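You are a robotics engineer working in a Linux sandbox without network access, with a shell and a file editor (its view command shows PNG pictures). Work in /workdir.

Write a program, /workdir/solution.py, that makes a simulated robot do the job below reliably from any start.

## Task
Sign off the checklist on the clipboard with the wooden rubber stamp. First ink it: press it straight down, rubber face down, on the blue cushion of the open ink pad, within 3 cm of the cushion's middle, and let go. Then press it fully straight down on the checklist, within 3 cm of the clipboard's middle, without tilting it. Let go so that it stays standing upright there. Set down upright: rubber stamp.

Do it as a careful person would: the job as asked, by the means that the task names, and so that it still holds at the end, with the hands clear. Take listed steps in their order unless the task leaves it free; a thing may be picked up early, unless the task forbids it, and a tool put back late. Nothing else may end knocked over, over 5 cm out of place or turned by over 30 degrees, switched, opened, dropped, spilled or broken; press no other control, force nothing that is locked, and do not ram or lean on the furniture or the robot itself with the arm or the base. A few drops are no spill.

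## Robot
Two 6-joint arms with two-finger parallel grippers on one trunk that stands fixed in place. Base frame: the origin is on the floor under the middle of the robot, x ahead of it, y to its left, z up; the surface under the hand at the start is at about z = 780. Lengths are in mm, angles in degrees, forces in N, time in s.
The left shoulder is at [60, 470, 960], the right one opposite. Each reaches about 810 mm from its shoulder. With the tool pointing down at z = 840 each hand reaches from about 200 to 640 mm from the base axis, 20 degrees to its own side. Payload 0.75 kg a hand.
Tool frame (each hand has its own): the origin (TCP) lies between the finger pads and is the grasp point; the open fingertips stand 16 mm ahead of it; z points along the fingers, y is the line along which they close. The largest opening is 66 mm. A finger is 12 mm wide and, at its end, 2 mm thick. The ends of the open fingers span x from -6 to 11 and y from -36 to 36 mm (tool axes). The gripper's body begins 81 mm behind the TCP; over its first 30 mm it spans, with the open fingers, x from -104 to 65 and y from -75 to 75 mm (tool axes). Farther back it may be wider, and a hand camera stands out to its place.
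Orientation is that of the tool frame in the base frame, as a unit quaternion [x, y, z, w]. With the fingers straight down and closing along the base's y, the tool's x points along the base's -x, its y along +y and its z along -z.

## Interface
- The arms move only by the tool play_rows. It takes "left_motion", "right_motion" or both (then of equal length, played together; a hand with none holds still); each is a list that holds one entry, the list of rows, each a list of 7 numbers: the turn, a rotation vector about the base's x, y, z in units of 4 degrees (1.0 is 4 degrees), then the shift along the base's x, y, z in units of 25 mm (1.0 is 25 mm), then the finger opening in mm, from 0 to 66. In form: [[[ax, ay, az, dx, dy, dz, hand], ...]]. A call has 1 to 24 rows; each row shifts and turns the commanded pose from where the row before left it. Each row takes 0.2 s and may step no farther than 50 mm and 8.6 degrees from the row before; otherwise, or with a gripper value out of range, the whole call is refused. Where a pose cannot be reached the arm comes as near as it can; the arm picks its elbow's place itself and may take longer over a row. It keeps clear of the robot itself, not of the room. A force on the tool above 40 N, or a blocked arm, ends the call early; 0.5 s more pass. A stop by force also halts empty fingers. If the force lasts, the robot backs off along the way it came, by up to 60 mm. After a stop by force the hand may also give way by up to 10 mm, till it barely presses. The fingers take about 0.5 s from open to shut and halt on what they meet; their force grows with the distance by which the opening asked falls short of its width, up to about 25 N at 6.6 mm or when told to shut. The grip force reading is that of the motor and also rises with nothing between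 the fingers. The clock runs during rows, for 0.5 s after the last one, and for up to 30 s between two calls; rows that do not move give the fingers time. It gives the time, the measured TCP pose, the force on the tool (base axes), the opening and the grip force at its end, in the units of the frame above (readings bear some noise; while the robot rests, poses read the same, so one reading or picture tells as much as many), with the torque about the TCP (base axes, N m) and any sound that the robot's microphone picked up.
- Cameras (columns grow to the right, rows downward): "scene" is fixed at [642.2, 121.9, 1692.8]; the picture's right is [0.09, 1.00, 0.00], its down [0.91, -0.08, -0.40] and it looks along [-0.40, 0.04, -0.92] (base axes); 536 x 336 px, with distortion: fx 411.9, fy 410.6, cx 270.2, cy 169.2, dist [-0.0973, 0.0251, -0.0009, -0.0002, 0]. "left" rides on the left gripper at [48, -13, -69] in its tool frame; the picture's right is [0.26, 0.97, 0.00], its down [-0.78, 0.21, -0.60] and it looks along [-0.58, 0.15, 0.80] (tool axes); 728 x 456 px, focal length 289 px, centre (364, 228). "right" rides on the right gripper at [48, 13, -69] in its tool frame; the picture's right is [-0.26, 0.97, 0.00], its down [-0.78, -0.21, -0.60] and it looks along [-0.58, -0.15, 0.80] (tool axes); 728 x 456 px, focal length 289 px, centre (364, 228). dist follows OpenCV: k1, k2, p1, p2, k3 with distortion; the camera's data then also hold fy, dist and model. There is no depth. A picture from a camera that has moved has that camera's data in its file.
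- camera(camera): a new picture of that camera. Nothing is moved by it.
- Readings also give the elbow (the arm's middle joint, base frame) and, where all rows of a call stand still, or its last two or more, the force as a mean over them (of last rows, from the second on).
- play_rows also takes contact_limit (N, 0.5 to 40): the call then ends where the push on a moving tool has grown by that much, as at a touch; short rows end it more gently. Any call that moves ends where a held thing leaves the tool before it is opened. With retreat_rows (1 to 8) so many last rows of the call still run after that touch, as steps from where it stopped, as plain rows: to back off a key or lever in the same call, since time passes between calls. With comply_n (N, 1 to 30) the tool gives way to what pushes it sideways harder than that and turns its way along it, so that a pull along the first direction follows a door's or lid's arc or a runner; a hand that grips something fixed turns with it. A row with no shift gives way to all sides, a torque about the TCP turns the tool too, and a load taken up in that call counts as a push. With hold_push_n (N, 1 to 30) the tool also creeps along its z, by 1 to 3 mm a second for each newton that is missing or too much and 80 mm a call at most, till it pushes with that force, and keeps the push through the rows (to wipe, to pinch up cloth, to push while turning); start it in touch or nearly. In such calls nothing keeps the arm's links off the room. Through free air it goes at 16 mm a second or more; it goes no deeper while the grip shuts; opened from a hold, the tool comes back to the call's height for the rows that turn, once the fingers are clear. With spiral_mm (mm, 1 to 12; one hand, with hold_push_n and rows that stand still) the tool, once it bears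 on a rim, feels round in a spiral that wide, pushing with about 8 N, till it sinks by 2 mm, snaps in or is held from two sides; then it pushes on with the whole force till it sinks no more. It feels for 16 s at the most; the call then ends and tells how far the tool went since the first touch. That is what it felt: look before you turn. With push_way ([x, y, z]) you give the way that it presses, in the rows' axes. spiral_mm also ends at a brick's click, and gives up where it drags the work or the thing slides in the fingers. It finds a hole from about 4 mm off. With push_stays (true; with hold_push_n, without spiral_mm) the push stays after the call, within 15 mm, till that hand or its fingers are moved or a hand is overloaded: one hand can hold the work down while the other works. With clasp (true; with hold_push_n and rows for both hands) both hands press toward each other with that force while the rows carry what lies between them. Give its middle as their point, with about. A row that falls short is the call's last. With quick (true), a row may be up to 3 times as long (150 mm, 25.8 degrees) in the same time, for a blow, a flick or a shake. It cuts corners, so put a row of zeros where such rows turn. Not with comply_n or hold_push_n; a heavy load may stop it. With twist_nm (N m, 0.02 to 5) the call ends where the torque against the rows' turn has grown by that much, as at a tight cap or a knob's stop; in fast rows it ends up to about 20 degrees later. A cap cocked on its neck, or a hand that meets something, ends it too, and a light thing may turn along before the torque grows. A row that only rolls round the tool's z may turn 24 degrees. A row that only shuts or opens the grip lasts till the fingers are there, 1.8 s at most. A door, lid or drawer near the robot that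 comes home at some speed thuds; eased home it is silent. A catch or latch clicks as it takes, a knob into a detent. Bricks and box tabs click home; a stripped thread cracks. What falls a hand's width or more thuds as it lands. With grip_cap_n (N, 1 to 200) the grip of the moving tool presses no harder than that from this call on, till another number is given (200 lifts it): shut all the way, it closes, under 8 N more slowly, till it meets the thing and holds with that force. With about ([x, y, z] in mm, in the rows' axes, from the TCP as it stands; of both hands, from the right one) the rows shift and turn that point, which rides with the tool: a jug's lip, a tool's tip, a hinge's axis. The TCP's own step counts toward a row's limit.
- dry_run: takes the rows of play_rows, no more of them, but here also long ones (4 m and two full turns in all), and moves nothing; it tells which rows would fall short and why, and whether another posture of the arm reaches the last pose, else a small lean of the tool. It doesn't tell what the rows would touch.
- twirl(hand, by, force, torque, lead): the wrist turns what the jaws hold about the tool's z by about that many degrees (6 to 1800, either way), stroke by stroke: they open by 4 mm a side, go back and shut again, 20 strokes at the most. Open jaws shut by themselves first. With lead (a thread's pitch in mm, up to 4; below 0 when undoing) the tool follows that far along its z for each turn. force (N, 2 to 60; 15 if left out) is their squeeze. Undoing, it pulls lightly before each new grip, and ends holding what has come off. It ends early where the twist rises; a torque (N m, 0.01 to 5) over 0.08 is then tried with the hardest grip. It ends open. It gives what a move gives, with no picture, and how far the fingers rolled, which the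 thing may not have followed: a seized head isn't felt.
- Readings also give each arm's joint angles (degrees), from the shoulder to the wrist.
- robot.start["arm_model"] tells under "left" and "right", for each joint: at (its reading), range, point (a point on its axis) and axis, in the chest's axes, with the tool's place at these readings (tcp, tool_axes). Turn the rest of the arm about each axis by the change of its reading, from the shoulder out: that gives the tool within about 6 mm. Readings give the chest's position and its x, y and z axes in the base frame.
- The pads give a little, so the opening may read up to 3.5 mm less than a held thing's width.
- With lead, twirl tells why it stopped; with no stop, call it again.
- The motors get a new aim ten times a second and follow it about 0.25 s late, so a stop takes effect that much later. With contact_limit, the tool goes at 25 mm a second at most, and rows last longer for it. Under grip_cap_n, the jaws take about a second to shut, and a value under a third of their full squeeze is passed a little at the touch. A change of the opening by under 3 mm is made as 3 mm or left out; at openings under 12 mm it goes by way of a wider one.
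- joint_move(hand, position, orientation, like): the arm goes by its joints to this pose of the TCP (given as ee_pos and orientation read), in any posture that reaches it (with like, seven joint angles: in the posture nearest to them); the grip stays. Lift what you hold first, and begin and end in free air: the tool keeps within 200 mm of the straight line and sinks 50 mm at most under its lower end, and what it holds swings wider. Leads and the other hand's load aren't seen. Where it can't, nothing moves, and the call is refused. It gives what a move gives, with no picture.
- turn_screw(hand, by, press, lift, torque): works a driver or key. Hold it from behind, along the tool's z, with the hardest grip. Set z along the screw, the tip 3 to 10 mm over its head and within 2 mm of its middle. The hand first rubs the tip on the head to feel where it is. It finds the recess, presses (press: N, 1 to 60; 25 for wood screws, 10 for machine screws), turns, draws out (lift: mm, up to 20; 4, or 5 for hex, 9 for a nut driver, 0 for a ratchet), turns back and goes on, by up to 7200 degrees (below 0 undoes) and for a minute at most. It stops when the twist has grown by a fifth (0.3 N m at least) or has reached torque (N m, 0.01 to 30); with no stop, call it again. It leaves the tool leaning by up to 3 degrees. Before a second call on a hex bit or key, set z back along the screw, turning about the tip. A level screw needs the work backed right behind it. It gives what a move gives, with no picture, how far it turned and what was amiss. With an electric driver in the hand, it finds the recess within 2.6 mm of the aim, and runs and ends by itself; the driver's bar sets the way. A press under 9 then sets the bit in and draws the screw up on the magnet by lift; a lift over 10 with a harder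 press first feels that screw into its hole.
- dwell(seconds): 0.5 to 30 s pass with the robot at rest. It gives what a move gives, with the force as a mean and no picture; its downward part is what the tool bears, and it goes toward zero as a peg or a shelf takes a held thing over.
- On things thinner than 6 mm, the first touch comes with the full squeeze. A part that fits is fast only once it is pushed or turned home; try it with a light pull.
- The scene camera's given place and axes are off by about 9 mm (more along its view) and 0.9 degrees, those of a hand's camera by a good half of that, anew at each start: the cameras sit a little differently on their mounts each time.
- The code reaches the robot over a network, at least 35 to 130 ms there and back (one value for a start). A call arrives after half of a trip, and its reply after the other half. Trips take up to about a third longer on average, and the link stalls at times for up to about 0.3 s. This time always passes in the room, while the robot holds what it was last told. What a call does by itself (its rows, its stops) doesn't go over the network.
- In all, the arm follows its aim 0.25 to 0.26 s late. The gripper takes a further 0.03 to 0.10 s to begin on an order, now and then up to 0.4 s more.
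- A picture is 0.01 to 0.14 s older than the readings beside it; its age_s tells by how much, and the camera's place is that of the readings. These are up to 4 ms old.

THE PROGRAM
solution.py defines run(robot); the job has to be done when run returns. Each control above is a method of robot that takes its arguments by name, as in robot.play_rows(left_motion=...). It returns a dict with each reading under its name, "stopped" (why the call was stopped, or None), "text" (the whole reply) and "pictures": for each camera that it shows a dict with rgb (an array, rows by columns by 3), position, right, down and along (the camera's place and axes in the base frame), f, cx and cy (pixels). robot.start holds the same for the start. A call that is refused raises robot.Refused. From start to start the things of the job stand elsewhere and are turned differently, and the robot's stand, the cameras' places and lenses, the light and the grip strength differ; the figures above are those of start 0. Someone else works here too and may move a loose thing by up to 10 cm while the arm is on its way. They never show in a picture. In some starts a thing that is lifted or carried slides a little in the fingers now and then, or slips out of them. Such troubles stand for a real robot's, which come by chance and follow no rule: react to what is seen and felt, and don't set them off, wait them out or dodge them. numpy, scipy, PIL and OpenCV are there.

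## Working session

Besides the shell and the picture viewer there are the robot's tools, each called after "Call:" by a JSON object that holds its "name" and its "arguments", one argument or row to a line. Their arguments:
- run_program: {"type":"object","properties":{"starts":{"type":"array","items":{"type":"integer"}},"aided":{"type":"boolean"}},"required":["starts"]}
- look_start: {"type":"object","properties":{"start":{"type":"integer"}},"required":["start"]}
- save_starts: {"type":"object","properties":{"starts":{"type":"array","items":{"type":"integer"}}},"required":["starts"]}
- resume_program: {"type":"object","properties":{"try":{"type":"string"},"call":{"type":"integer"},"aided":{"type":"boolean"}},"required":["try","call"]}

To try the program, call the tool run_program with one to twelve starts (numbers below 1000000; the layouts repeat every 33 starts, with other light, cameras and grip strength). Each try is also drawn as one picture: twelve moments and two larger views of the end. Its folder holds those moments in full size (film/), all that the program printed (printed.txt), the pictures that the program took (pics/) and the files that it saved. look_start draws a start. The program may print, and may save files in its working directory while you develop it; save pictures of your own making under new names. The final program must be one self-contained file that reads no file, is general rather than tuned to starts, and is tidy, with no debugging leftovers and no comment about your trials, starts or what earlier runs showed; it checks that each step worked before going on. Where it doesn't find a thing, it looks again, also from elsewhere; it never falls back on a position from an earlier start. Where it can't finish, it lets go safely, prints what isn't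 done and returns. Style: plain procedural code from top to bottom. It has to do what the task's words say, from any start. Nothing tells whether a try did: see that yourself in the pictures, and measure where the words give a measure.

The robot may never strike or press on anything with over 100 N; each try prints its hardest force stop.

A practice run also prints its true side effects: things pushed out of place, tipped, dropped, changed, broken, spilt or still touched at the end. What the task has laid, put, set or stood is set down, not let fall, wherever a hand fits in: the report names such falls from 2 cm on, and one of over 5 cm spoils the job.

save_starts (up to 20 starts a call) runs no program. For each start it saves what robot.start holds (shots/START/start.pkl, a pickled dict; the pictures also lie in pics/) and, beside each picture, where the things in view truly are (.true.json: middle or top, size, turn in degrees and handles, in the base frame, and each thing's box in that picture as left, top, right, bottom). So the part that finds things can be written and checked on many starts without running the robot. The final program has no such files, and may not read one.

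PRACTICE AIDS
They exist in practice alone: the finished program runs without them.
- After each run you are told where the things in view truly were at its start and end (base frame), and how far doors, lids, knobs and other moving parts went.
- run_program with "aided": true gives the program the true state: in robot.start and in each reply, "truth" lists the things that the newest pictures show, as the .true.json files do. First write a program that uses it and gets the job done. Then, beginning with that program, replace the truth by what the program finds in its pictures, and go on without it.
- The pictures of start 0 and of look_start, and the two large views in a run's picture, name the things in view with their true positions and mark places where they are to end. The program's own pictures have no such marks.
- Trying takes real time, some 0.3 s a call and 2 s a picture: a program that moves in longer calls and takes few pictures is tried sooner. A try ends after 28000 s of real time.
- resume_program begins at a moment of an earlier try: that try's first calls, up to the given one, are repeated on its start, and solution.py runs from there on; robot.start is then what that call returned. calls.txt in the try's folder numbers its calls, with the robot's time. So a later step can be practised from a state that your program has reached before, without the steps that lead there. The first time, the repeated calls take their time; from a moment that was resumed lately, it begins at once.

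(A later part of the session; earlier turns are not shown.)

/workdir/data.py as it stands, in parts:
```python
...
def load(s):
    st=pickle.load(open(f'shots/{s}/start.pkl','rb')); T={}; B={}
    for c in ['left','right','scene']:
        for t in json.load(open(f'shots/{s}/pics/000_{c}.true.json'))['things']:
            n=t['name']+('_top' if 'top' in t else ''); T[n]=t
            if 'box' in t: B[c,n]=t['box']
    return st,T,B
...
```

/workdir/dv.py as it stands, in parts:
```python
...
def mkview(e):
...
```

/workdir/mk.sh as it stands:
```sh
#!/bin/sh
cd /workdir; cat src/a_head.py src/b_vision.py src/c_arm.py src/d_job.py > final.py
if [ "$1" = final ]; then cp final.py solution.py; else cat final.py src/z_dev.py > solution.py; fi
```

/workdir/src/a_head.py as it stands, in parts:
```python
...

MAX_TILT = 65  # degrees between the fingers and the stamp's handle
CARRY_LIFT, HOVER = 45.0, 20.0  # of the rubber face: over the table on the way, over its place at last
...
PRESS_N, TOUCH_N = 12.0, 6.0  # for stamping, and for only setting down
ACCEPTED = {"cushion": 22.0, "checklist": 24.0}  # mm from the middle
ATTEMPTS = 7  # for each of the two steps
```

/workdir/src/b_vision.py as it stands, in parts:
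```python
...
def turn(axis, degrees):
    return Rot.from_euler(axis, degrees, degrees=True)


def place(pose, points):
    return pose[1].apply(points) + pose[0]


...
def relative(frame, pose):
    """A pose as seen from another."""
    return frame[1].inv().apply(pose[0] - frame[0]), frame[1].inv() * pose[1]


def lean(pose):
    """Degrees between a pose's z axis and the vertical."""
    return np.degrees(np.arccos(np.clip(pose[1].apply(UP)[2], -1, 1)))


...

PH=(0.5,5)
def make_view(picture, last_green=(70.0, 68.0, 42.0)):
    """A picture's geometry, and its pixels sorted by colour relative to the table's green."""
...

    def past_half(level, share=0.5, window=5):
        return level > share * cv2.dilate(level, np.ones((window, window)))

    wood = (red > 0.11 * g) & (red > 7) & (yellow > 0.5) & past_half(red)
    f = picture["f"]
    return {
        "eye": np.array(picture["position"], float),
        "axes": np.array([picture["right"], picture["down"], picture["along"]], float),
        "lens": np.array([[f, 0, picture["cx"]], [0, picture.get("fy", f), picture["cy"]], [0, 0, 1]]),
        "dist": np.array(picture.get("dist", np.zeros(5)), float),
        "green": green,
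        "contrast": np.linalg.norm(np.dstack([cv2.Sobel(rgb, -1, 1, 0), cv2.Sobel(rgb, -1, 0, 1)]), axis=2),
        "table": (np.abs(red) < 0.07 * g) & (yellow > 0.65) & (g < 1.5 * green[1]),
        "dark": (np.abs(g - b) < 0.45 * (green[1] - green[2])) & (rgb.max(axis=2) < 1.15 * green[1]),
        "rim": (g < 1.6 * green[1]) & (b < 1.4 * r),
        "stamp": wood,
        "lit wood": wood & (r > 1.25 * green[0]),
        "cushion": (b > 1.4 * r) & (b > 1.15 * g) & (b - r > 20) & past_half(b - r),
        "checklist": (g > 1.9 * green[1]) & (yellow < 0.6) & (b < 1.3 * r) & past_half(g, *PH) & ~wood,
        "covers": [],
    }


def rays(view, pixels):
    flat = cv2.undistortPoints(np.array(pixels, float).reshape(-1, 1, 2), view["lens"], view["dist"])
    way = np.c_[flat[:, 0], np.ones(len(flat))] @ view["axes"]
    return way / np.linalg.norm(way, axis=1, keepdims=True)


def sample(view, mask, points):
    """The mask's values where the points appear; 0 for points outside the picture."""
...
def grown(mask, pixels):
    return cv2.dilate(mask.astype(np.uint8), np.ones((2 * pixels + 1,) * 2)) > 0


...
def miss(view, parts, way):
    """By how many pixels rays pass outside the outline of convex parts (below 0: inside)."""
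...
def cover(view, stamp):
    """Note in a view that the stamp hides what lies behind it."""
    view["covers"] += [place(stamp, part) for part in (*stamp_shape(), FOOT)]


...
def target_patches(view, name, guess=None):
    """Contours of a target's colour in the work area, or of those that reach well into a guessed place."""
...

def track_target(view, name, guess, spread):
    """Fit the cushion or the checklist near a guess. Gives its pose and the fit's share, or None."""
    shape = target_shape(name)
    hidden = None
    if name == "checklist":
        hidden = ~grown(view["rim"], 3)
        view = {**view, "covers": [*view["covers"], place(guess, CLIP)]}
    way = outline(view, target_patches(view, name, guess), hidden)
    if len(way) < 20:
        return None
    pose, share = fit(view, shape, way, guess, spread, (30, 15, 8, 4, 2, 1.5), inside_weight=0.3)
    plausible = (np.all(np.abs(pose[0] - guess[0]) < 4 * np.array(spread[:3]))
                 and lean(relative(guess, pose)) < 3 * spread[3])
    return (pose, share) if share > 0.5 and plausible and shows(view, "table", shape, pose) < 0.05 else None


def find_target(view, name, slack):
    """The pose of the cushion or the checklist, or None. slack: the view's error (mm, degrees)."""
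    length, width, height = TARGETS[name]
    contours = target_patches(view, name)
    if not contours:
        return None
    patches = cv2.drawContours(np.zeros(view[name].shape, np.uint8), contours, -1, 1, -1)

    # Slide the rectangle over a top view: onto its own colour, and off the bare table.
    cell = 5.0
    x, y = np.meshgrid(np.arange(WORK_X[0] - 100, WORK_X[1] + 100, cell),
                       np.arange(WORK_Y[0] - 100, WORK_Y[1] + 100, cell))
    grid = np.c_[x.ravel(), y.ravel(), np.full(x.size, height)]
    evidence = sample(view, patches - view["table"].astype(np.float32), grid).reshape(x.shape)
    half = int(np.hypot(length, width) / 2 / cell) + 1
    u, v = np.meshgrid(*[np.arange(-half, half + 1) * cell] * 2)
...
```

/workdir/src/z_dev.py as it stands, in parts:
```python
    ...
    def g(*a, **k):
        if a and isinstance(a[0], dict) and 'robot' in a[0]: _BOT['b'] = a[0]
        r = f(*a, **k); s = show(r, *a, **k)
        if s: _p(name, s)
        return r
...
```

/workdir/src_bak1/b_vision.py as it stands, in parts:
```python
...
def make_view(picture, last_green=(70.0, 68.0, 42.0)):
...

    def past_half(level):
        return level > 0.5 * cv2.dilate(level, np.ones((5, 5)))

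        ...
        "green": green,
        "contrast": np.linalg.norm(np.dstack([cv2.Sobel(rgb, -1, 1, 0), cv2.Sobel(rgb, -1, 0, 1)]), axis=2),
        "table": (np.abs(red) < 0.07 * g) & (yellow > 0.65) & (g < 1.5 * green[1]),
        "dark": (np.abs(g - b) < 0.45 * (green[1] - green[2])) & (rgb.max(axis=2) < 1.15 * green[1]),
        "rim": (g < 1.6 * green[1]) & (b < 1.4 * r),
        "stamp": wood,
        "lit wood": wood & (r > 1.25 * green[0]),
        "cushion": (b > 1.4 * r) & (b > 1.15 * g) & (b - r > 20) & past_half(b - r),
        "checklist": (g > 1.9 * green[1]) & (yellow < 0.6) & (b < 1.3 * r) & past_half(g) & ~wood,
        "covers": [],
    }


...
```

```bash
cd /workdir && cat src/c_arm.py
```

```text
# ---------------------------------------------------------------- the arms

def tool_rot(bearing, tilt):
    """Fingers down, then leaned by tilt toward the bearing; the camera is on the underside."""
    return turn("z", bearing) * turn("y", 180 - tilt)


def strain(hand, pose):
    """How awkward a tool pose is for an arm: 0 is easy, infinite is not to be used."""
    position, axes = pose[0], pose[1].as_matrix()
    wrist = position - HAND_LENGTH * axes[:, 2] - SHOULDER[hand]
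    span = np.linalg.norm(wrist)
    if not 230 < span < MAX_SPAN:
        return np.inf
    out = np.array([wrist[0], wrist[1], 0.0]) / np.hypot(wrist[0], wrist[1])
    side = np.array([-out[1], out[0], 0.0])
    rise = np.arcsin(wrist[2] / span) + np.arccos(
        (UPPER_ARM ** 2 + span ** 2 - FOREARM ** 2) / (2 * UPPER_ARM * span))
    forearm = (wrist - UPPER_ARM * (np.cos(rise) * out + np.sin(rise) * UP)) / FOREARM
    hinge = np.cross(forearm, axes[:, 2])
    bend = np.degrees(np.arccos(np.clip(forearm @ axes[:, 2], -1, 1)))
    twist = abs(np.degrees(np.arctan2(np.cross(side, hinge) @ forearm, side @ hinge)))
    roll = abs(np.degrees(np.arctan2(np.cross(hinge, axes[:, 1]) @ axes[:, 2], hinge @ axes[:, 1])))
    body = position + GRIPPER_BODY @ axes.T
    floor = np.where(body[:, 0] < PLATFORM_X, PLATFORM_Z, TABLE_Z) + 22
    if not 20 < bend < 112 or twist > 115 or roll > 155 or np.any(body[:, 2] < floor):
        return np.inf
    return max(span - 520, 0) ** 2 / 90 + max(40 - bend, 0) + max(roll - 60, 0) / 8 + twist / 15


def route(hand, start, goal, steps):
    """Poses on the straight way from start to goal, turning the way that the wrist can."""
    def outward(position):
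        x, y, _ = position - SHOULDER[hand]
        return np.degrees(np.arctan2(y, x))

    def split(pose):
        closing = pose[1].apply([0.0, 1.0, 0.0])
        bearing = np.degrees(np.arctan2(-closing[0], closing[1]))
        return wrap(bearing - outward(pose[0])), turn("z", -bearing) * pose[1]

    (swing0, rest0), (swing1, rest1) = split(start), split(goal)
    change = (rest1 * rest0.inv()).as_rotvec()
    poses = []
    for part in np.linspace(0, 1, steps + 1):
        position = start[0] + part * (goal[0] - start[0])
        bearing = outward(position) + swing0 + part * (swing1 - swing0)
        poses.append((position, turn("z", bearing) * Rot.from_rotvec(part * change) * rest0))
    return poses


def degrees_apart(first, second):
    return np.degrees((first[1] * second[1].inv()).magnitude())


def shifted(pose, by):
    return pose[0] + by, pose[1]


def tool_pose(bot, hand):
    return np.array(bot["read"][hand + "_ee_pos"]), Rot.from_quat(bot["read"][hand + "_orientation"])


def play(bot, hand, poses):
    """Move the arm's aim by the steps between poses. False if the robot stopped the move."""
    rows = [[*((b[1] * a[1].inv()).as_rotvec(degrees=True) / 4).tolist(),
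             *((b[0] - a[0]) / 25).tolist(), bot["opening"][hand]] for a, b in zip(poses, poses[1:])]
    for first in range(0, len(rows), 24):
        bot["read"] = bot["robot"].play_rows(**{hand + "_motion": [rows[first:first + 24]]})
        if bot["read"]["stopped"]:
            return False
    return True


def holds_stamp(bot, hand):
    return 24 < bot["read"][hand + "_opening"] < 36


def move(bot, hand, goal, within=8.0, pace=30.0):
    """Go to a pose, adding what the soft joints fall short. True if the tool got near it."""
    stops = 0
    for _ in range(7):
        start = tool_pose(bot, hand)
        coarse = route(hand, start, goal, 12)
        steps = max(np.linalg.norm(goal[0] - start[0]) / pace,
                    12 * max(map(degrees_apart, coarse, coarse[1:])) / (pace / 5))
        stops += not play(bot, hand, route(hand, start, goal, int(steps) + 1))
        if stops > 1 or (bot["opening"][hand] == SHUT and not holds_stamp(bot, hand)):
            return False
        now = tool_pose(bot, hand)
        if np.linalg.norm(goal[0] - now[0]) < within and degrees_apart(goal, now) < 1 + within / 3:
            return True
    return np.linalg.norm(goal[0] - now[0]) < within + 8


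def wait(bot, hand):
    play(bot, hand, [tool_pose(bot, hand)] * 3)


def set_fingers(bot, hand, opening):
    bot["opening"][hand] = opening
    wait(bot, hand)


def rise_to(bot, hand, height):
    pose = tool_pose(bot, hand)
    if pose[0][2] < height - 10:
        move(bot, hand, shifted(pose, UP * (height - pose[0][2])), within=15, pace=20)


def park(bot, hand):
    """Take an arm up and aside, out of the scene camera's sight of the table."""
    if np.linalg.norm(tool_pose(bot, hand)[0] - PARK[hand]) > 30:
        rise_to(bot, hand, CLEAR_Z)
        move(bot, hand, (PARK[hand], tool_rot(0, 0)), within=20, pace=35)


# ---------------------------------------------------------------- looking

def look(bot, camera):
    """A new view. For a hand's camera it also holds the tool's pose and the fingers' shape."""
    view = make_view(bot["robot"].camera(camera=camera)["pictures"][camera], bot["green"][camera])
    bot["green"][camera] = view["green"]
    mount, rot = bot["mount"][camera], Rot.identity()
    if camera in HANDS:
        rot = Rot.from_matrix(view["axes"].T @ mount["axes"])
        view["tool"] = (view["eye"] - rot.apply(mount["given"]), rot)
        view["covers"] = [place(view["tool"], part)
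                          for part in finger_shape(bot["read"][camera + "_opening"])]
    view["eye"] = view["eye"] + rot.apply(mount["error"])
    return view


def mount_error(view):
    """How far a hand's camera sits from where the view has it, from the fingers' outlines."""
    points, outward = [], []
    for finger in view["covers"][:2]:
        for a, b, length in ((0, 4, 0.3), (1, 2, 1.0), (2, 3, 0.5)):
            normal = np.cross(finger[a] - view["eye"], finger[b] - view["eye"])
            normal *= np.sign(normal @ (finger[a] - finger.mean(axis=0))) / np.linalg.norm(normal)
            points += list(finger[a] + np.linspace(0, length, 16)[:, None] * (finger[b] - finger[a]))
            outward += [normal] * 16
    error = np.zeros(3)
    lattice = (np.indices((17, 17, 17)).reshape(3, -1).T - 8) * [1, 1, 2] @ view["axes"]
    for step, band in ((1.6, 1.5), (0.4, 0.8), (0.1, 0.7)):
        errors = error + step * lattice
        moved = np.array(points) - errors[:, None]
        dark = cv2.GaussianBlur(view["dark"].astype(np.float32), (0, 0), 1.5 * band)
        inside, outside = (sample(view, dark, (moved + side * band * np.array(outward)).reshape(-1, 3))
                           for side in (-1, 1))
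        contrast = (inside - outside).reshape(len(errors), 6, 16).mean(axis=2)
        best = contrast.sum(axis=1).argmax()
        error = errors[best]
    clear = contrast[best].min() > 0.25 and contrast[best].mean() > 0.7
    return view["tool"][1].inv().apply(error) if clear else None


def calibrate(bot, hand):
    """Measure once where a hand's camera sits; the background changes from look to look."""
    mount = bot["mount"][hand]
    for sideways in (0, 50, -50, 100):
        if mount["known"]:
            break
        if sideways:
            rise_to(bot, hand, CLEAR_Z)
            inward = -np.sign(SHOULDER[hand][1])
            move(bot, hand, (np.array([300, inward * (sideways - 200), 1000]), tool_rot(0, 0)), within=20)
        error = mount_error(look(bot, hand))
        if error is not None:
            mount.update(error=error, known=True)
    return mount["known"]


def find_missing(view, found, slack, floor):
    """Fill in the poses that are still missing from a view."""
    for name in found:
        if found[name] is None and name != "stamp":
            found[name] = find_target(view, name, slack)
        elif found[name] is None:
            found[name] = find_stamp(view, slack, floor)
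            if found[name] is not None:
                cover(view, found[name])


def survey(bot, name, floor):
    """Park both arms and find the stamp and a target; the hands search for what stays unseen."""
    for hand in HANDS:
        park(bot, hand)
    view, found = look(bot, "scene"), {"stamp": None, name: None}
    find_missing(view, found, SCENE_SLACK, floor)
    for hand in HANDS:
        for x, y in SEARCH_SPOTS:
            if all(found.values()):
                break
            move(bot, hand, (np.array([x, y * np.sign(SHOULDER[hand][1]), 1040]), tool_rot(0, 0)), within=20)
            find_missing(look(bot, hand), found, HAND_SLACK, floor)
        park(bot, hand)
    return found["stamp"], found[name], view
```

```bash
cd /workdir && cat src/d_job.py src/z_dev.py
```

```text
# ---------------------------------------------------------------- planning

def grip_pose(stamp, rot):
    """Where a tool of this orientation takes the knob, with its tips off the table."""
    position = place(stamp, KNOB) - rot.apply(GRIP_POINT)
    if lean(stamp) > 45:
        position = position - 7 * rot.apply(UP)
    return position, rot


def viewing_pose(grip):
    return place(grip, [30.0, 0.0, -90.0]), grip[1]


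def settled(stamp):
    """The stamp's pose without the tilt and the height error that a camera's view adds."""
    if lean(stamp) < 20:
        return np.array([*stamp[0][:2], TABLE_Z + 7]), turn("z", heading(stamp))
    return stamp


def plan_transfer(stamp, spot, yaw=None, leeway=0.0):
    """The easiest hand and grip for standing the stamp on a spot, or None if there is none.

    yaw is the wanted heading of the block there; leeway says how far short of the spot
    it may stand when the reach is long.
    """
    stamp, best = settled(stamp), None
    yaws = np.arange(0, 360, 15) if yaw is None else yaw + np.array([0, 180, -12, 12, 168, 192])
    for hand in HANDS:
        way = (spot - SHOULDER[hand]) * [1, 1, 0]
        short = -way / np.linalg.norm(way) * np.clip(np.linalg.norm(way) - 690, 0, leeway)
        for tilt in range(0, MAX_TILT + 1, 5):
            if best is not None and best["cost"] < tilt:
                break
            for bearing in range(0, 360, 15):
                hold = tool_rot(bearing, tilt)
                grip = grip_pose(stamp, stamp[1] * hold)
                cost = tilt + strain(hand, grip)
                if (not np.isfinite(cost) or abs(grip[1].apply([0, 1, 0])[2]) > 0.2
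                        or not np.isfinite(strain(hand, viewing_pose(grip)))):
                    continue
                for end_yaw in yaws:
                    end = grip_pose((spot + short, turn("z", end_yaw)), turn("z", end_yaw) * hold)
                    total = cost + strain(hand, end) + degrees_apart(grip, end) / 20
                    total += 0 if yaw is None else abs(wrap(end_yaw - yaw, 180)) / 2
                    if not np.isfinite(total) or (best is not None and total >= best["cost"]):
                        continue
                    carried = route(hand, shifted(grip, 35 * UP), shifted(end, 35 * UP), 8)
                    if all(np.isfinite(strain(hand, pose)) for pose in carried):
                        best = {"cost": total, "hand": hand, "stamp": stamp, "grip": grip, "yaw": yaw,
                                "end": (spot + short, turn("z", end_yaw)), "short": short}
    return best


def free_spot(view):
    """The patch of bare table that both arms reach most easily, or None."""
    cell = 5.0
    x, y = np.meshgrid(np.arange(*WORK_X, cell), np.arange(*WORK_Y, cell))
    grid = np.c_[x.ravel(), y.ravel(), np.full(x.size, TABLE_Z)]
    bare = sample(view, view["table"], grid).reshape(x.shape).astype(np.uint8)
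    bare = cv2.medianBlur(bare, 3)
    room = cell * cv2.distanceTransform(np.pad(bare, 1), cv2.DIST_L2, 5)[1:-1, 1:-1].ravel()
    reach = np.max([np.linalg.norm(grid - SHOULDER[hand], axis=1) for hand in HANDS], axis=0)
    best = np.argmin(np.where(room > 50, reach - 1.5 * np.minimum(room, 70), np.inf))
    return grid[best] if room[best] > 50 else None


# ---------------------------------------------------------------- handling the stamp

def track_stamp(view, guess, spread):
    """The stamp's pose when it is known to be near a guess, or None."""
    shape = stamp_shape()
    parts = [place(guess, part) for part in shape]
    contours = [c for c in wood_patches(view) if np.median(miss(view, parts, rays(view, c))) < 15]
    way, pose = outline(view, contours), guess
    for widths in ((12, 6), (6, 3, 1.5)):
        facing = np.sign(relative(pose, (view["eye"], pose[1]))[0][1])
        unlabelled = way[miss(view, [place(pose, LABEL * [1, facing, 1])], way) > 0]
        if len(unlabelled) < 60:
            return None
        pose, share = fit(view, shape, unlabelled, pose, spread, widths, KNOB, inside_weight=0.5)
    return pose if share > 0.4 and shows(view, "stamp", shape, pose) > 0.7 else None


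def register_scene(bot, error):
    """Correct the scene camera's place by an error that a hand saw. False if it is too large for that."""
    mount = bot["mount"]["scene"]
    credible = bool(np.linalg.norm(error) < (20 if mount["known"] else 55))
    mount.update(error=(mount["error"] + error) * credible, known=credible)
    return credible


def pick_up(bot, plan):
    """Steer the fingers round the knob and shut them. Gives how far off the plan it was, or None."""
    hand, rot = plan["hand"], plan["grip"][1]
    viewpoint = viewing_pose(plan["grip"])
    rise_to(bot, hand, CLEAR_Z)
    move(bot, hand, shifted(viewpoint, UP * max(CLEAR_Z + 20 - viewpoint[0][2], 0)), within=20, pace=35)
    if not calibrate(bot, hand):
        return None
    move(bot, hand, viewpoint, within=12)
    stamp = find_stamp(look(bot, hand), HAND_SLACK, TABLE_Z + 7)
    if stamp is None:
        return None
    if degrees_apart(stamp, plan["stamp"]) > 90:  # the block looks the same from both sides
        stamp = (stamp[0], stamp[1] * turn("z", 180))
    if np.linalg.norm((stamp[0] - plan["stamp"][0])[:2]) > 60 or degrees_apart(stamp, plan["stamp"]) > 25:
        return None
    for back in (45, 0, 0, 0, 0):
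        grip = grip_pose(stamp, rot)
        if not move(bot, hand, shifted(grip, -back * rot.apply(UP)), within=5 if back else 1.5, pace=12):
            return None
        view = look(bot, hand)
        stamp = track_stamp(view, stamp, (6, 6, 6, 3, 3, 5))
        if stamp is None:
            return None
        off = np.abs(relative(view["tool"], grip_pose(stamp, rot))[0])
        if np.all(off < [2.0, 2.5, 4.0]):
            break
    error = (place(stamp, KNOB) - place(plan["stamp"], KNOB)) * [1, 1, 0]
    if np.any(off > [4.0, 6.0, 7.0]) or not register_scene(bot, error):
        return None
    bot["held"] = relative(view["tool"], stamp)
    set_fingers(bot, hand, SHUT)
    return error if holds_stamp(bot, hand) and look_holding(bot, hand) else None


def look_holding(bot, hand):
    """A view in which the held stamp is measured anew, as it may slide; None if it is not there."""
    view = look(bot, hand)
    stamp = track_stamp(view, compose(view["tool"], bot["held"]), (4, 2, 6, 6, 6, 6))
    if stamp is None:
        return None
    bot["held"] = relative(view["tool"], stamp)
    cover(view, stamp)
    return view


def tool_for(bot, stamp):
    """The tool pose that puts the held stamp at a pose."""
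    return compose(stamp, relative(bot["held"], (np.zeros(3), Rot.identity())))


def line_up(bot, plan, name, spot):
    """Bring the rubber face level and close over a spot. Gives the gap left, or None."""
    hand = plan["hand"]
    for gap in (CARRY_LIFT - 10, *[HOVER] * 5):
        goal = tool_for(bot, shifted(spot, gap * UP))
        if not move(bot, hand, goal, within=2.5 if gap == HOVER else 8, pace=18):
            return None
        view = look_holding(bot, hand)
        if view is None:
            return None
        if name == "cushion" and gap > HOVER:
            guess = (spot[0] - plan["short"], turn("z", plan["yaw"]))
            seen = track_target(view, name, guess, (8, 8, 5, 2.5, 2.5, 6))
            spot = spot if seen is None else shifted(spot, (seen[0][0] - guess[0]) * [1, 1, 0])
        there = relative(spot, compose(view["tool"], bot["held"]))
        if np.hypot(*there[0][:2]) < 4 and lean(there) < 2 and gap == HOVER:
            break
    if name != "checklist" and shows(view, name, footprint_shape(), spot) < 0.8:
        return None
    return there[0][2] if np.hypot(*there[0][:2]) < 9 and lean(there) < 5 else None


def press_down(bot, hand, gap, force):
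    """Lower the stamp straight down till it bears with a force, then take that force off."""
    anchor, free_air, loading = tool_pose(bot, hand), FRICTION_N, []
    for _ in range(40):
        now = tool_pose(bot, hand)
        aim = (np.array([*(anchor[0][:2] + now[0][:2]) / 2, now[0][2] - 4]), anchor[1])
        stopped = not play(bot, hand, [now, aim])
        if not holds_stamp(bot, hand):
            return False
        if stopped:  # the robot has backed off, so come down again more gently
            loading, force = [], max(force / 2, TOUCH_N)
            continue
        after, push = tool_pose(bot, hand), bot["read"][hand + "_force"][2]
        sunk, depth = now[0][2] - after[0][2], anchor[0][2] - after[0][2]
        if sunk > 2.8 and depth < gap:
            free_air = push
        if push < free_air + 2 or depth < gap - 10:
            loading = []
        else:
            loading.append((aim, now))
        if loading and (push > free_air + force or depth > gap + 16):
            break
    else:
        return False
    wait(bot, hand)
    back = [after]
    for aim, now in reversed(loading):
        back.append((back[-1][0] + now[0] - aim[0], now[1] * aim[1].inv() * back[-1][1]))
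    play(bot, hand, back)
    return push > free_air + force / 2 and holds_stamp(bot, hand)


def let_go(bot, hand):
    """Open the fingers and lift them straight off the knob."""
    set_fingers(bot, hand, OPEN)
    move(bot, hand, shifted(tool_pose(bot, hand), 50 * UP), within=12, pace=10)


def transfer(bot, plan, name, surveyed):
    """Carry the stamp to its place and press it down, or else put it back. True if it was pressed."""
    hand, pressed = plan["hand"], False
    error = pick_up(bot, plan)
    if error is not None:
        taken, gap = tool_pose(bot, hand), None
        lifted = shifted(taken, (CARRY_LIFT - 7) * UP)
        if move(bot, hand, lifted, within=8, pace=10):
            gap = line_up(bot, plan, name, shifted(plan["end"], error))
        if name == "checklist" and has_moved(name, surveyed, look(bot, "scene")):
            gap = None
        if gap is not None:
            pressed = press_down(bot, hand, gap, PRESS_N if name in TARGETS else TOUCH_N)
        elif holds_stamp(bot, hand):
            rise_to(bot, hand, lifted[0][2])
            move(bot, hand, lifted, pace=18)
            move(bot, hand, shifted(taken, HOVER * UP), within=3, pace=10)
            press_down(bot, hand, tool_pose(bot, hand)[0][2] - taken[0][2], TOUCH_N)
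    let_go(bot, hand)
    return pressed


def stands_on(stamp, target, name):
    """Whether the stamp stands upright near the target's middle."""
    there = relative(target, stamp)
    return bool(np.hypot(*there[0][:2]) < ACCEPTED[name] and lean(there) < 10)


def stamp_on(bot, name):
    """Press the stamp on a target and leave it standing there. True once that is seen."""
    pressed = False
    for attempts_left in reversed(range(ATTEMPTS + 1)):
        stamp, target, view = survey(bot, name, TARGETS[name][2] if pressed else TABLE_Z + 7)
        if stamp is None or target is None:
            print("Cannot find the", "stamp." if stamp is None else name + ".")
            return False
        if pressed and stands_on(stamp, target, name):
            return True
        if not attempts_left:
            return False
        middle = np.array([*target[0][:2], TARGETS[name][2]])
        if name == "cushion":
            plan = plan_transfer(stamp, middle, yaw=heading(target))
        else:
            plan = plan_transfer(stamp, middle, leeway=15.0)
        pressed = plan is not None and transfer(bot, plan, name, view)
        if plan is None:
            spot = free_spot(view)
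            plan = None if spot is None else plan_transfer(stamp, spot)
            if plan is None:
                print("No arm can take the stamp toward the", name + ".")
                return False
            transfer(bot, plan, "table", view)


def run(robot):
    bot = {"robot": robot, "read": robot.start, "opening": dict.fromkeys(HANDS, OPEN),
           "green": {}, "mount": {}}
    for camera, picture in robot.start["pictures"].items():
        view = make_view(picture)
        bot["green"][camera] = view["green"]
        bot["mount"][camera] = {"error": np.zeros(3), "known": False}
        if camera in HANDS:
            position, rot = tool_pose(bot, camera)
            bot["mount"][camera].update(given=rot.inv().apply(view["eye"] - position),
                                        axes=rot.inv().apply(view["axes"]))
    if not stamp_on(bot, "cushion"):
        print("Not done: the stamp is not inked, and the checklist is not stamped.")
    elif not stamp_on(bot, "checklist"):
        print("Not done: the stamp is inked, but does not stand pressed on the checklist.")
    else:
        print("Done: the stamp was inked and stands on the checklist.")
    for hand in HANDS:
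        park(bot, hand)


# ---- development tracing
import pickle as _pk
_T = open("trace.txt", "w"); _PICS = []; _BOT = {}
def _p(*a): print(f"{_BOT['b']['read']['clock']:6.1f}" if _BOT else '', *a, file=_T, flush=True)
def _f(p): return 'None' if p is None else f"{np.round(p[0],1).tolist()} z{np.round(np.degrees(p[1].apply(UP)[:2]),1).tolist()} yaw {heading(p):.0f}"
def _wrap(name, show):
    f = globals()[name]
    def g(*a, **k):
        if a and isinstance(a[0], dict) and 'robot' in a[0]: _BOT['b'] = a[0]
        r = f(*a, **k); s = show(r, *a, **k)
        if s: _p(name, s)
        return r
    globals()[name] = g
def _tr(d):
    t = [x for x in d.get('truth', []) if x['name'] == 'rubber stamp']
    return f"T {t[0]['centre']} {t[0]['yaw']} tilt {t[0]['tilt']}" if t else ''
_wait = wait
def wait(bot, hand):
    import sys
    _wait(bot, hand)
    if sys._getframe(1).f_code.co_name == 'press_down':
        held = bot['held']; _p('pressed: force', bot['read'][hand + '_force']); look_holding(bot, hand); bot['held'] = held
def _play(r, bot, h, poses):
    d = bot['read']
    print(d['clock'], h, len(poses) - 1, np.round(poses[-1][0] - poses[0][0], 1), d[h + '_ee_pos'], d[h + '_force'], d[h + '_opening'], np.round(np.degrees(tool_pose(bot, h)[1].apply(UP)[:2]), 1), d['stopped'] or '', _tr(d), file=_M, flush=True)
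    return None if r else 'STOP ' + str(d['stopped'])
_M = open("moves.txt", "w")
class _R:
    def __init__(s, r): s.r = r; s.start = r.start
    def __getattr__(s, n): return getattr(s.r, n)
    def camera(s, camera):
        r = s.r.camera(camera=camera); b = _BOT['b']
        t = {x['name'] + ('_top' if 'top' in x else ''): x for x in r.get('truth', [])}
        _PICS.append(dict(tag=camera, pic=r['pictures'][camera], truth=t, read={k: v for k, v in b['read'].items() if k not in ('pictures', 'arm_model')}, mount={h: dict(m) for h, m in b['mount'].items()}))
        st = t.get('rubber stamp')
        _p(f'PIC {len(_PICS)-1} {camera}', f"true stamp {st['centre']} yaw {st['yaw']} tilt {st['tilt']}" if st else '')
        return r
_wrap('park', lambda r, *a: None)
_wrap('play', _play)
_wrap('move', lambda r, bot, h, g, **k: None if r else f'FAILED {np.round(g[0]).tolist()} at {tool_pose(bot, h)[0].tolist()} op {bot["read"][h + "_opening"]}')
_wrap('find_stamp', lambda r, *a, **k: _f(r))
_wrap('find_target', lambda r, v, n, *a, **k: n + ' ' + _f(r))
_wrap('track_target', lambda r, v, n, g, sp: None if sp[0] > 30 else n + ' ' + (f'{(r[0][0]-g[0]).round(1).tolist()} share {r[1]:.2f}' if r else 'None'))
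_wrap('shows', lambda r, v, c, sh, p: f'{c} {r:.2f}' if len(sh) == 1 and np.abs(sh[0]).max() < 45 else None)
_wrap('has_moved', lambda r, *a: str(r))
_wrap('register_scene', lambda r, b, e: f'{r} {e.round(1).tolist()}')
_wrap('track_stamp', lambda r, v, *a, **k: _f(r) + ('' if r is None else f" knob in tool {relative(v['tool'], (place(r, KNOB), r[1]))[0].round(1).tolist()} {relative(v['tool'], r)[1].apply(UP).__mul__(57.3).round(1)[:2].tolist()}"))
_wrap('mount_error', lambda r, *a: str(None if r is None else r.round(1)))
_wrap('plan_transfer', lambda r, *a, **k: 'None' if r is None else f"{r['hand']} tilt {180 - lean(r['grip']):.0f} cost {r['cost']:.0f} grip {r['grip'][0].round().tolist()} end {r['end'][0].round().tolist()} {heading(r['end']):.0f}")
_wrap('free_spot', lambda r, *a: str(r))
_wrap('set_fingers', lambda r, bot, h, o: f"{o} -> {bot['read'][h + '_opening']} at {bot['read'][h + '_ee_pos']}")
_wrap('press_down', lambda r, bot, h, *a: f"{a} {r} at {bot['read'][h + '_ee_pos']}")
_wrap('line_up', lambda r, *a: str(r))
_wrap('stands_on', lambda r, *a: str(r))
_wrap('transfer', lambda r, b, p, n, *a: f'{n} {r}')
_run = run
def run(robot):
    try: _run(_R(robot))
    finally:
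        _pk.dump(_PICS, open('log.pkl', 'wb')); _T.close(); _M.close()
```

```bash
cd /workdir && cat lev.py ev4.py hov.py res.py
```

```text
from evalscene import *
def segments(view, grey, name, guess):
    found = cv2.createLineSegmentDetector().detect(grey)[0]
    ends = found.reshape(-1, 2, 2)
    length = np.linalg.norm(ends[:, 0] - ends[:, 1], axis=1)
    a, b = rays(view, ends[:, 0]), rays(view, ends[:, 1])
    mid = (a + b) / np.linalg.norm(a + b, axis=1, keepdims=True)
    L_, W_, _ = TARGETS[name]
    there = np.abs(guess[1].inv().apply(on_plane(view, mid, guess[0][2]) - guess[0]))
    near = sample(view, grown(view[name], 12), view['eye'] + 100 * mid) > 0
    keep = (length > MINLEN) & near & (there[:, 0] < L_ / 2 + 120) & (there[:, 1] < W_ / 2 + 120) & (miss(view, view['covers'], mid) > 4)
    normal = np.cross(a, b); normal /= np.linalg.norm(normal, axis=1, keepdims=True)
    return normal[keep], mid[keep], length[keep], ends[keep]
MINLEN=8; POW=0.5; SIG=1.0; PRI=1.0
def level(view, grey, name, guess):
    normal, mid, length, ends = segments(view, grey, name, guess)
    best = np.zeros(3); lattice = np.indices((17, 17, 17)).reshape(3, -1).T - 8
    for step in (2.0, 0.7, 0.2):
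        turns = best + step * lattice
        axes = (Rot.from_rotvec(turns, degrees=True) * guess[1]).as_matrix()[:, :, :2]
        off = np.abs(normal @ axes) / np.sqrt(1.001 - (mid @ axes) ** 2)
        off = np.degrees(off.min(axis=2))
        hit = np.exp(-0.5 * off ** 2 / ((SIG*25 / length) ** 2 + 0.3**2 + step ** 2))
        score = hit @ (length/20) ** POW - PRI*0.5 * np.sum((turns / [5, 5, 6]) ** 2, axis=1)
        best = turns[score.argmax()]
    return best, hit[score.argmax()], ends
if __name__=='__main__':
    exec(' '.join(sys.argv[1:]))
    H=pickle.load(open('hov.pkl','rb')); E=[]; ims=[]
    for j,h in enumerate(H):
        v=mkview(h['e']); cover(v,h['p']); grey=np.ascontiguousarray(h['e']['pic']['rgb'][:,:,1])
        t,hit,ends=level(v,grey,h['name'],h['g'])
        R=Rot.from_rotvec(t,degrees=True); l=lean(relative((0*UP,R),h['p']))
        E.append((h['name']=='cushion',l-h['st']['tilt'],lean(h['p'])-h['st']['tilt']))
        if 'V' in globals(): print(j,h['key'],h['name'][:3],'tool',round(180-lean(v['tool'])),t.round(1).tolist(),'n',len(hit),round(hit.sum()),'true',h['st']['tilt'],'est %.1f'%l,'plain %.1f'%lean(h['p']))
        if j in globals().get('SHOW',()):
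            im=h['e']['pic']['rgb'].copy()
            for e_,x in zip(ends,hit): cv2.line(im,tuple(e_[0].astype(int).tolist()),tuple(e_[1].astype(int).tolist()),(0,255,0) if x>0.4 else (255,0,0),2)
            ims.append(im)
    if ims: grid(ims)
    E=np.array(E)
    for c in (0,1): x=E[E[:,0]==c,1:]; print('rms',np.sqrt((x**2).mean(0)).round(2),'max',np.abs(x).max(0).round(1))
from evalscene import *
import final,lev
SP=(7,7,5,2.5,2.5,5); SEG=0; V=0; SHOW=()
exec(' '.join(sys.argv[1:]))
H=pickle.load(open('hov.pkl','rb')); rng=np.random.default_rng(0); E={'checklist':[],'cushion':[]}; ims=[]
for j,h in enumerate(H):
    v=mkview(h['e']); cover(v,h['p']); g=h['g']; p=h['p']; name=h['name']; out=[]
    true=g[1].inv().apply(np.array(h['st']['centre'])-g[0])
    for k in range(3):
        guess=(g[0]+np.r_[rng.normal(0,5,2),0],g[1]*turn('z',rng.normal(0,1.5))); sp=SP
        if SEG:
            m=cv2.drawContours(np.zeros(v[name].shape,np.uint8),target_patches(v,name,guess),-1,1,-1)
            v2={**v,name:cv2.erode(grown(m,4).astype(np.uint8),np.ones((1,1)))>0}; lev.grown=lambda m,k:m
            t,_,_=lev.level(v2,np.ascontiguousarray(h['e']['pic']['rgb'][:,:,1]),name,guess)
            guess=(guess[0],Rot.from_rotvec(t,degrees=True)*guess[1]); sp=(7,7,5,SEG,SEG,SEG)
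        r=track_target(v,name,guess,sp); s=guess if r is None else r[0]
        th=relative(s,p); d=place(th,[0,0,39])-true
        E[name].append((r is None,np.hypot(*d[:2]),d[2],lean(th)-h['st']['tilt']))
        out.append(('None' if r is None else f'{r[1]:.2f}')+f" {d.round().astype(int).tolist()} {lean(th):.1f}".replace(', ',','))
    x=np.abs(E[name][-3:]).max(0)
    if V and (x[0] or x[1]>6 or x[3]>2.5): print(j,h['key'],'tool',round(180-lean(v['tool'])),'true',h['st']['tilt'],' | '.join(out))
    if j in SHOW:
        im=draw(h['e'],(target_shape(name),s)); way=outline({**v,'covers':[*v['covers'],place(guess,CLIP)]},target_patches(v,name,guess),~grown(v['rim'],3))
        for u in proj(v,v['eye']+100*way): cv2.circle(im,tuple(u.astype(int).tolist()),2,(255,0,255),-1)
        ims.append(im)
if ims: grid(ims)
for n,x in E.items():
    x=np.array(x); print(n[:3],'none',int(x[:,0].sum()),'/',len(x),'rms',np.sqrt((x[:,1:]**2).mean(0)).round(1),'max',np.abs(x[:,1:]).max(0).round(1),end=' ; ')
print()
from evalscene import *
def hovers(runs,name='checklist',most=2):
  for a in runs:
   for run in sorted(glob.glob(f'runs/{a}*')):
    log=L(run[5:]); T={}; last=None; n=0
    for i,e in enumerate(log):
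        T.update(e['truth'])
        if e['tag']=='scene' or not e['mount'][e['tag']]['known']: continue
        st=T['rubber stamp']; t=tp(T,'stamp'); mount=e['mount'][e['tag']]
        if e['read'][e['tag']+'_opening']>60:
            if np.linalg.norm(np.array(e['read'][e['tag']+'_ee_pos'])-place(t,KNOB))<30: last=(e,t); n=0
            continue
        g=tp(T,name)
        if np.linalg.norm((g[0]-t[0])[:2])>50 or last is None or t[0][2]-g[0][2]<8: continue
        n+=1
        if n>most: continue
        v0=mkview(last[0]); v=mkview(e)
        p0=track_stamp(v0,(place(v0['tool'],GRIP_POINT)-KNOB,last[1][1]),(6,6,6,4,4,6))
        if p0 is None: print('lost0',run,i); continue
        p=track_stamp(v,compose(v['tool'],relative(v0['tool'],p0)),(4,2,6,6,6,6))
        if p is None: print('lost',run,i); continue
        cover(v,p)
        yield dict(key=f'{run[5:]}:{i}',e=e,v=v,p=p,g=g,st=st,T=dict(T),p0=p0,t0=last[1])
if __name__=='__main__':
    H=list(hovers(['008','009','010','011','012']))+list(hovers(['008','009','010','011','012'],'cushion',1))
    for h in H: del h['v']; h['name']='checklist' if h['g'][0][2]<790 else 'cushion'
    pickle.dump(H,open('hov.pkl','wb')); print(len(H))
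    for j,h in enumerate(H):
        if h['name']=='checklist': print(j,h['key'],round(180-lean(mkview(h['e'])['tool'])),h['st']['tilt'],round(lean(h['p'])),end=' ; ')
"""summary of a run's traces"""
import sys,glob,re
for a in sys.argv[1:]:
  for d in sorted(glob.glob(f'runs/{a}*'),key=lambda x:int(x.split('start')[1])):
    out=[]; last=''
    for l in open(d+'/trace.txt'):
        w=l.split()
        if len(w)<2: continue
        m=re.search(r'tilt (\d+)$',l.strip())
        if w[1]=='PIC' and m: last=m.group(1); pic=w[2]
        if w[1]=='plan_transfer': out.append('| '+('noplan' if w[2]=='None' else w[2][0]+w[4]))
        elif w[1]=='pressed:': out.append('F'+l.split(',')[-1].strip(' ]\n'))
        elif w[1]=='press_down': out.append(f't{last}')
        elif w[1]=='transfer': out.append(w[2][:3]+('+' if w[3]=='True' else f'-@{w[0]}'))
        elif 'STOP' in l: out.append(f'STOP@{w[0]}')
        elif 'FAILED' in l: out.append(f'FAILED@{w[0]}')
        elif w[1] in('stands_on','register_scene') and w[2]=='False' or w[1]=='has_moved' and w[2]=='True' or w[1] in ('find_stamp','track_stamp','line_up','mount_error') and w[2]=='None' or w[1] in('find_target','track_target') and w[3]=='None': out.append(f'!{w[1]}@{w[0]}')
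    print(d[5:],' '.join(out))
```

```bash
cd /workdir && cp -r src src_bak2 && python3 - <<'EOF'
import re
def sub(path, a, b, n=1):
    s=open(path).read()
    assert s.count(a)>=1, (path, a)
    open(path,'w').write(s.replace(a,b) if n==0 else s.replace(a,b,n))
V='src/b_vision.py'; J='src/d_job.py'; A='src/c_arm.py'; H='src/a_head.py'
sub(H,'MAX_TILT = 65','MAX_TILT = 55')
sub(H,'"checklist": 24.0','"checklist": 25.0')
sub(V,'PH=(0.5,5)\n','')
sub(V,'''    def past_half(level, share=0.5, window=5):
        return level > share * cv2.dilate(level, np.ones((window, window)))''','''    def past_half(level):
        return level > cv2.dilate(level, np.ones((5, 5))) / 2''')
sub(V,'past_half(g, *PH)','past_half(g)')
sub(V,'''        "green": green,
''','''        "green": green,
        "grey": np.array(picture["rgb"][:, :, 1], np.uint8),
''')
sub(V,'''def track_target(view''','''def filled(view, contours):
    return cv2.drawContours(np.zeros_like(view["grey"]), contours, -1, 1, -1)


def square_up(view, name, guess):
    """A target's guessed pose, turned till its axes run along the straight lines seen on it."""
    ends = cv2.createLineSegmentDetector().detect(view["grey"])[0]
    if ends is None:
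        return guess
    first, last = ends.reshape(-1, 2, 2).transpose(1, 0, 2)
    length, middle = np.linalg.norm(first - last, axis=1), rays(view, (first + last) / 2)
    normal = np.cross(rays(view, first), rays(view, last))
    inside = sample(view, grown(filled(view, target_patches(view, name, guess)), 4), view["eye"] + middle)
    keep = (inside > 0) & (length > 8) & (miss(view, view["covers"], middle) > 4)
    length, middle, normal = length[keep], middle[keep], normal[keep]
    normal /= np.linalg.norm(normal, axis=1, keepdims=True)
    best, lattice = np.zeros(3), np.indices((17, 17, 17)).reshape(3, -1).T - 8
    for step in (2.0, 0.7, 0.2):
        turns = best + step * lattice
        axes = (Rot.from_rotvec(turns, degrees=True) * guess[1]).as_matrix()[:, :, :2]
        askew = np.degrees(np.abs(normal @ axes) / np.sqrt(1.001 - (middle @ axes) ** 2)).min(axis=2)
        agreement = np.exp(-askew ** 2 / 2 / ((25 / length) ** 2 + 0.1 + step ** 2)) @ np.sqrt(length / 20)
        best = turns[np.argmax(agreement - np.sum((turns / [5, 5, 6]) ** 2, axis=1) / 2)]
    return guess[0], Rot.from_rotvec(best, degrees=True) * guess[1]


def track_target(view''')
sub(V,'patches = cv2.drawContours(np.zeros(view[name].shape, np.uint8), contours, -1, 1, -1)\n','patches = filled(view, contours)\n')
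EOF
./mk.sh && cat evalscene.py | head -60 && cat > ev5.py <<'EOF'
from evalscene import *
import final
SP=(7,7,5,.5,.5,.5); V=0; SH=0.8; POS=6
exec(' '.join(sys.argv[1:]))
H=pickle.load(open('hov.pkl','rb')); rng=np.random.default_rng(0); E={'checklist':[],'cushion':[]}
for j,h in enumerate(H):
    v=mkview(h['e']); cover(v,h['p']); g=h['g']; p=h['p']; name=h['name']; out=[]
    if 180-lean(v['tool'])>58: continue
    true=g[1].inv().apply(np.array(h['st']['centre'])-g[0])
    for k in range(3):
        guess=(g[0]+np.r_[rng.normal(0,POS,2),0],g[1]*turn('z',rng.normal(0,1.5)))
        sq=square_up(v,name,guess)
        r=track_target(v,name,sq,SP); ok=r is not None and r[1]>SH; s=r[0] if ok else sq
        th=relative(s,p); d=place(th,[0,0,39])-true
        E[name].append((not ok,np.hypot(*d[:2]),d[2],lean(th)-h['st']['tilt']))
        out.append(('None' if r is None else f'{r[1]:.2f}')+f" {d.round().astype(int).tolist()} {lean(th):.1f}".replace(', ',','))
    x=np.abs(E[name][-3:]).max(0)
    if V and (x[0] or x[1]>8 or x[3]>2.5): print(j,h['key'],name[:3],'tool',round(180-lean(v['tool'])),'true',h['st']['tilt'],' | '.join(out))
for n,x in E.items():
    x=np.array(x); print(n[:3],'none',int(x[:,0].sum()),'/',len(x),'rms',np.sqrt((x[:,1:]**2).mean(0)).round(1),'max',np.abs(x[:,1:]).max(0).round(1),end=' ; ')
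print()
EOF
time python3 ev5.py V=1
```

```text
from dv import *
import final,glob
from data import load
import time
def tp(t,name):
    if name=='stamp': x=t['rubber stamp']; return np.array([*x['centre'][:2],x['foot_top_z'][0]]),turn('z',x['yaw'])
    if name=='cushion': x=t['ink pad_top']; return np.array(x['top']),turn('z',x['yaw'])
    x=t['clipboard']; return np.array([*x['centre'][:2],784.]),turn('z',x['yaw']+90)
def cases(args):
    for a in args:
        if a=='starts':
            for s in range(40): st,T,B=load(s); yield f's{s}',make_view(st['pictures']['scene']),T
        else:
            for run in sorted(glob.glob(f'runs/{a}*')):
                log=L(run[5:]); T={}
                for i,e in enumerate(log):
                    T.update(e['truth'])
                    if e['tag']=='scene': yield f'{run[5:]}:{i}',mkview(e),dict(T)
if __name__=='__main__':
  for k,v,T in cases(sys.argv[1:]):
    out=k
    F=dict.fromkeys(('stamp','cushion','checklist')); v['eye']=np.array(v['eye']); find_missing(v,F,SCENE_SLACK,tp(T,'stamp')[0][2])
    for n in F:
        t=tp(T,n); p=F[n]
        out+=' | '+('None' if p is None else f"{np.round(p[0]-t[0]).astype(int).tolist()} {wrap(heading(p)-heading(t),360 if n=='checklist' else 180):.0f}"+(' LYING' if lean(p)>20 else ''))
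    print(out)
1 008_start6:13 che tool 42 true 3 0.85 [-10,6,-4] 2.3 | 0.85 [-10,7,-4] 2.3 | 1.00 [-2,1,0] 2.3
5 009_start0:43 che tool 30 true 5 None [-9,-2,-1] 5.8 | 1.00 [-2,1,0] 5.7 | 0.55 [0,-7,-1] 5.6
7 009_start23:25 che tool 1 true 1 0.75 [-4,-2,-2] 0.5 | 0.56 [10,0,-1] 0.5 | 0.75 [-14,-1,-2] 0.5
8 009_start23:26 che tool 2 true 2 0.76 [3,-9,-2] 2.6 | 0.76 [-10,-6,-2] 2.6 | 0.76 [2,7,-1] 2.6
12 010_start1:37 che tool 31 true 8 0.70 [3,-7,-9] 8.5 | 0.70 [5,7,-9] 8.5 | None [10,10,-9] 8.5
14 010_start12:19 che tool 12 true 2 0.85 [0,-1,1] 2.0 | 0.83 [10,0,1] 2.1 | 0.84 [-5,0,1] 2.1
15 010_start12:28 che tool 12 true 2 0.56 [-7,12,2] 2.2 | 0.82 [-1,0,0] 2.1 | 0.60 [0,8,2] 2.0
19 010_start6:17 che tool 38 true 0 0.93 [-2,-2,1] 0.5 | 0.93 [-4,-1,0] 0.5 | 0.93 [-9,3,-3] 0.4
20 010_start6:18 che tool 39 true 1 0.96 [-8,5,-3] 1.5 | 0.96 [-6,3,-2] 1.5 | 1.00 [0,1,0] 1.8
21 011_start8:17 che tool 31 true 5 0.99 [-1,0,0] 2.4 | 0.99 [-1,0,0] 2.4 | 0.99 [0,1,0] 2.3
27 012_start34:28 che tool 3 true 4 0.57 [-3,6,-3] 4.5 | 0.72 [9,-5,-4] 4.5 | 0.72 [-4,-11,-3] 4.5
28 012_start34:29 che tool 2 true 3 0.82 [1,0,0] 4.1 | 0.62 [21,-8,-5] 3.9 | 0.82 [1,1,0] 4.0
30 012_start36:18 che tool 34 true 11 0.88 [-9,-1,-1] 11.1 | 0.88 [-9,-1,-1] 11.1 | 0.94 [0,-5,3] 11.1
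31 012_start36:27 che tool 7 true 2 0.91 [-17,-5,-1] 3.8 | 0.97 [3,-5,0] 4.0 | 0.91 [-18,-5,-1] 4.0
33 012_start37:18 che tool 45 true 1 0.71 [-5,8,-2] 1.1 | 0.96 [1,-1,0] 1.1 | 0.96 [1,-1,0] 1.1
35 012_start38:15 che tool 50 true 2 1.00 [-1,0,0] 2.5 | 1.00 [0,0,0] 2.6 | 0.89 [-7,6,-3] 2.3
41 012_start54:30 che tool 8 true 4 None [11,14,-6] 4.2 | 0.76 [10,11,-6] 4.1 | 0.75 [8,2,-5] 4.2
42 012_start54:31 che tool 7 true 3 0.65 [3,-9,-4] 3.1 | 0.72 [17,3,-5] 3.1 | 0.72 [15,5,-5] 3.1
47 009_start6:19 cus tool 4 true 4 0.72 [-10,-3,0] 4.4 | 0.72 [-3,5,0] 4.6 | 0.72 [-5,-4,0] 4.5
48 010_start0:8 cus tool 44 true 10 1.00 [-2,3,-1] 5.6 | None [3,11,0] 5.9 | 1.00 [-6,3,-4] 5.3
54 011_start3:36 cus tool 41 true 1 None [3,4,-7] 1.1 | 0.82 [-1,1,1] 1.3 | None [-1,15,-8] 1.3
55 011_start4:6 cus tool 23 true 7 0.67 [2,22,-5] 7.2 | 0.83 [-2,-12,1] 7.3 | 1.00 [-1,0,2] 7.3
59 011_start4:38 cus tool 26 true 4 1.00 [-2,-1,1] 3.5 | 0.65 [-11,-14,-7] 3.5 | 1.00 [-2,-1,1] 3.6
60 011_start4:45 cus tool 25 true 3 1.00 [0,1,0] 3.5 | 0.67 [5,-13,-7] 3.6 | 0.67 [3,-10,-7] 3.5
67 012_start36:6 cus tool 4 true 3 1.00 [5,0,-1] 0.4 | 1.00 [4,0,0] 0.3 | 1.00 [3,0,0] 0.5
72 012_start54:7 cus tool 4 true 4 1.00 [-1,6,0] 0.8 | 1.00 [0,6,1] 0.4 | 1.00 [-1,6,0] 0.8
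che none 24 / 123 rms [6.7 2.2 0.8] max [22.1  9.5  2.7] ; cus none 10 / 93 rms [5.2 2.1 1.5] max [22.1  8.1  4.7] ; 
real	0m16.347s
user	0m17.062s
sys	0m0.364s
```

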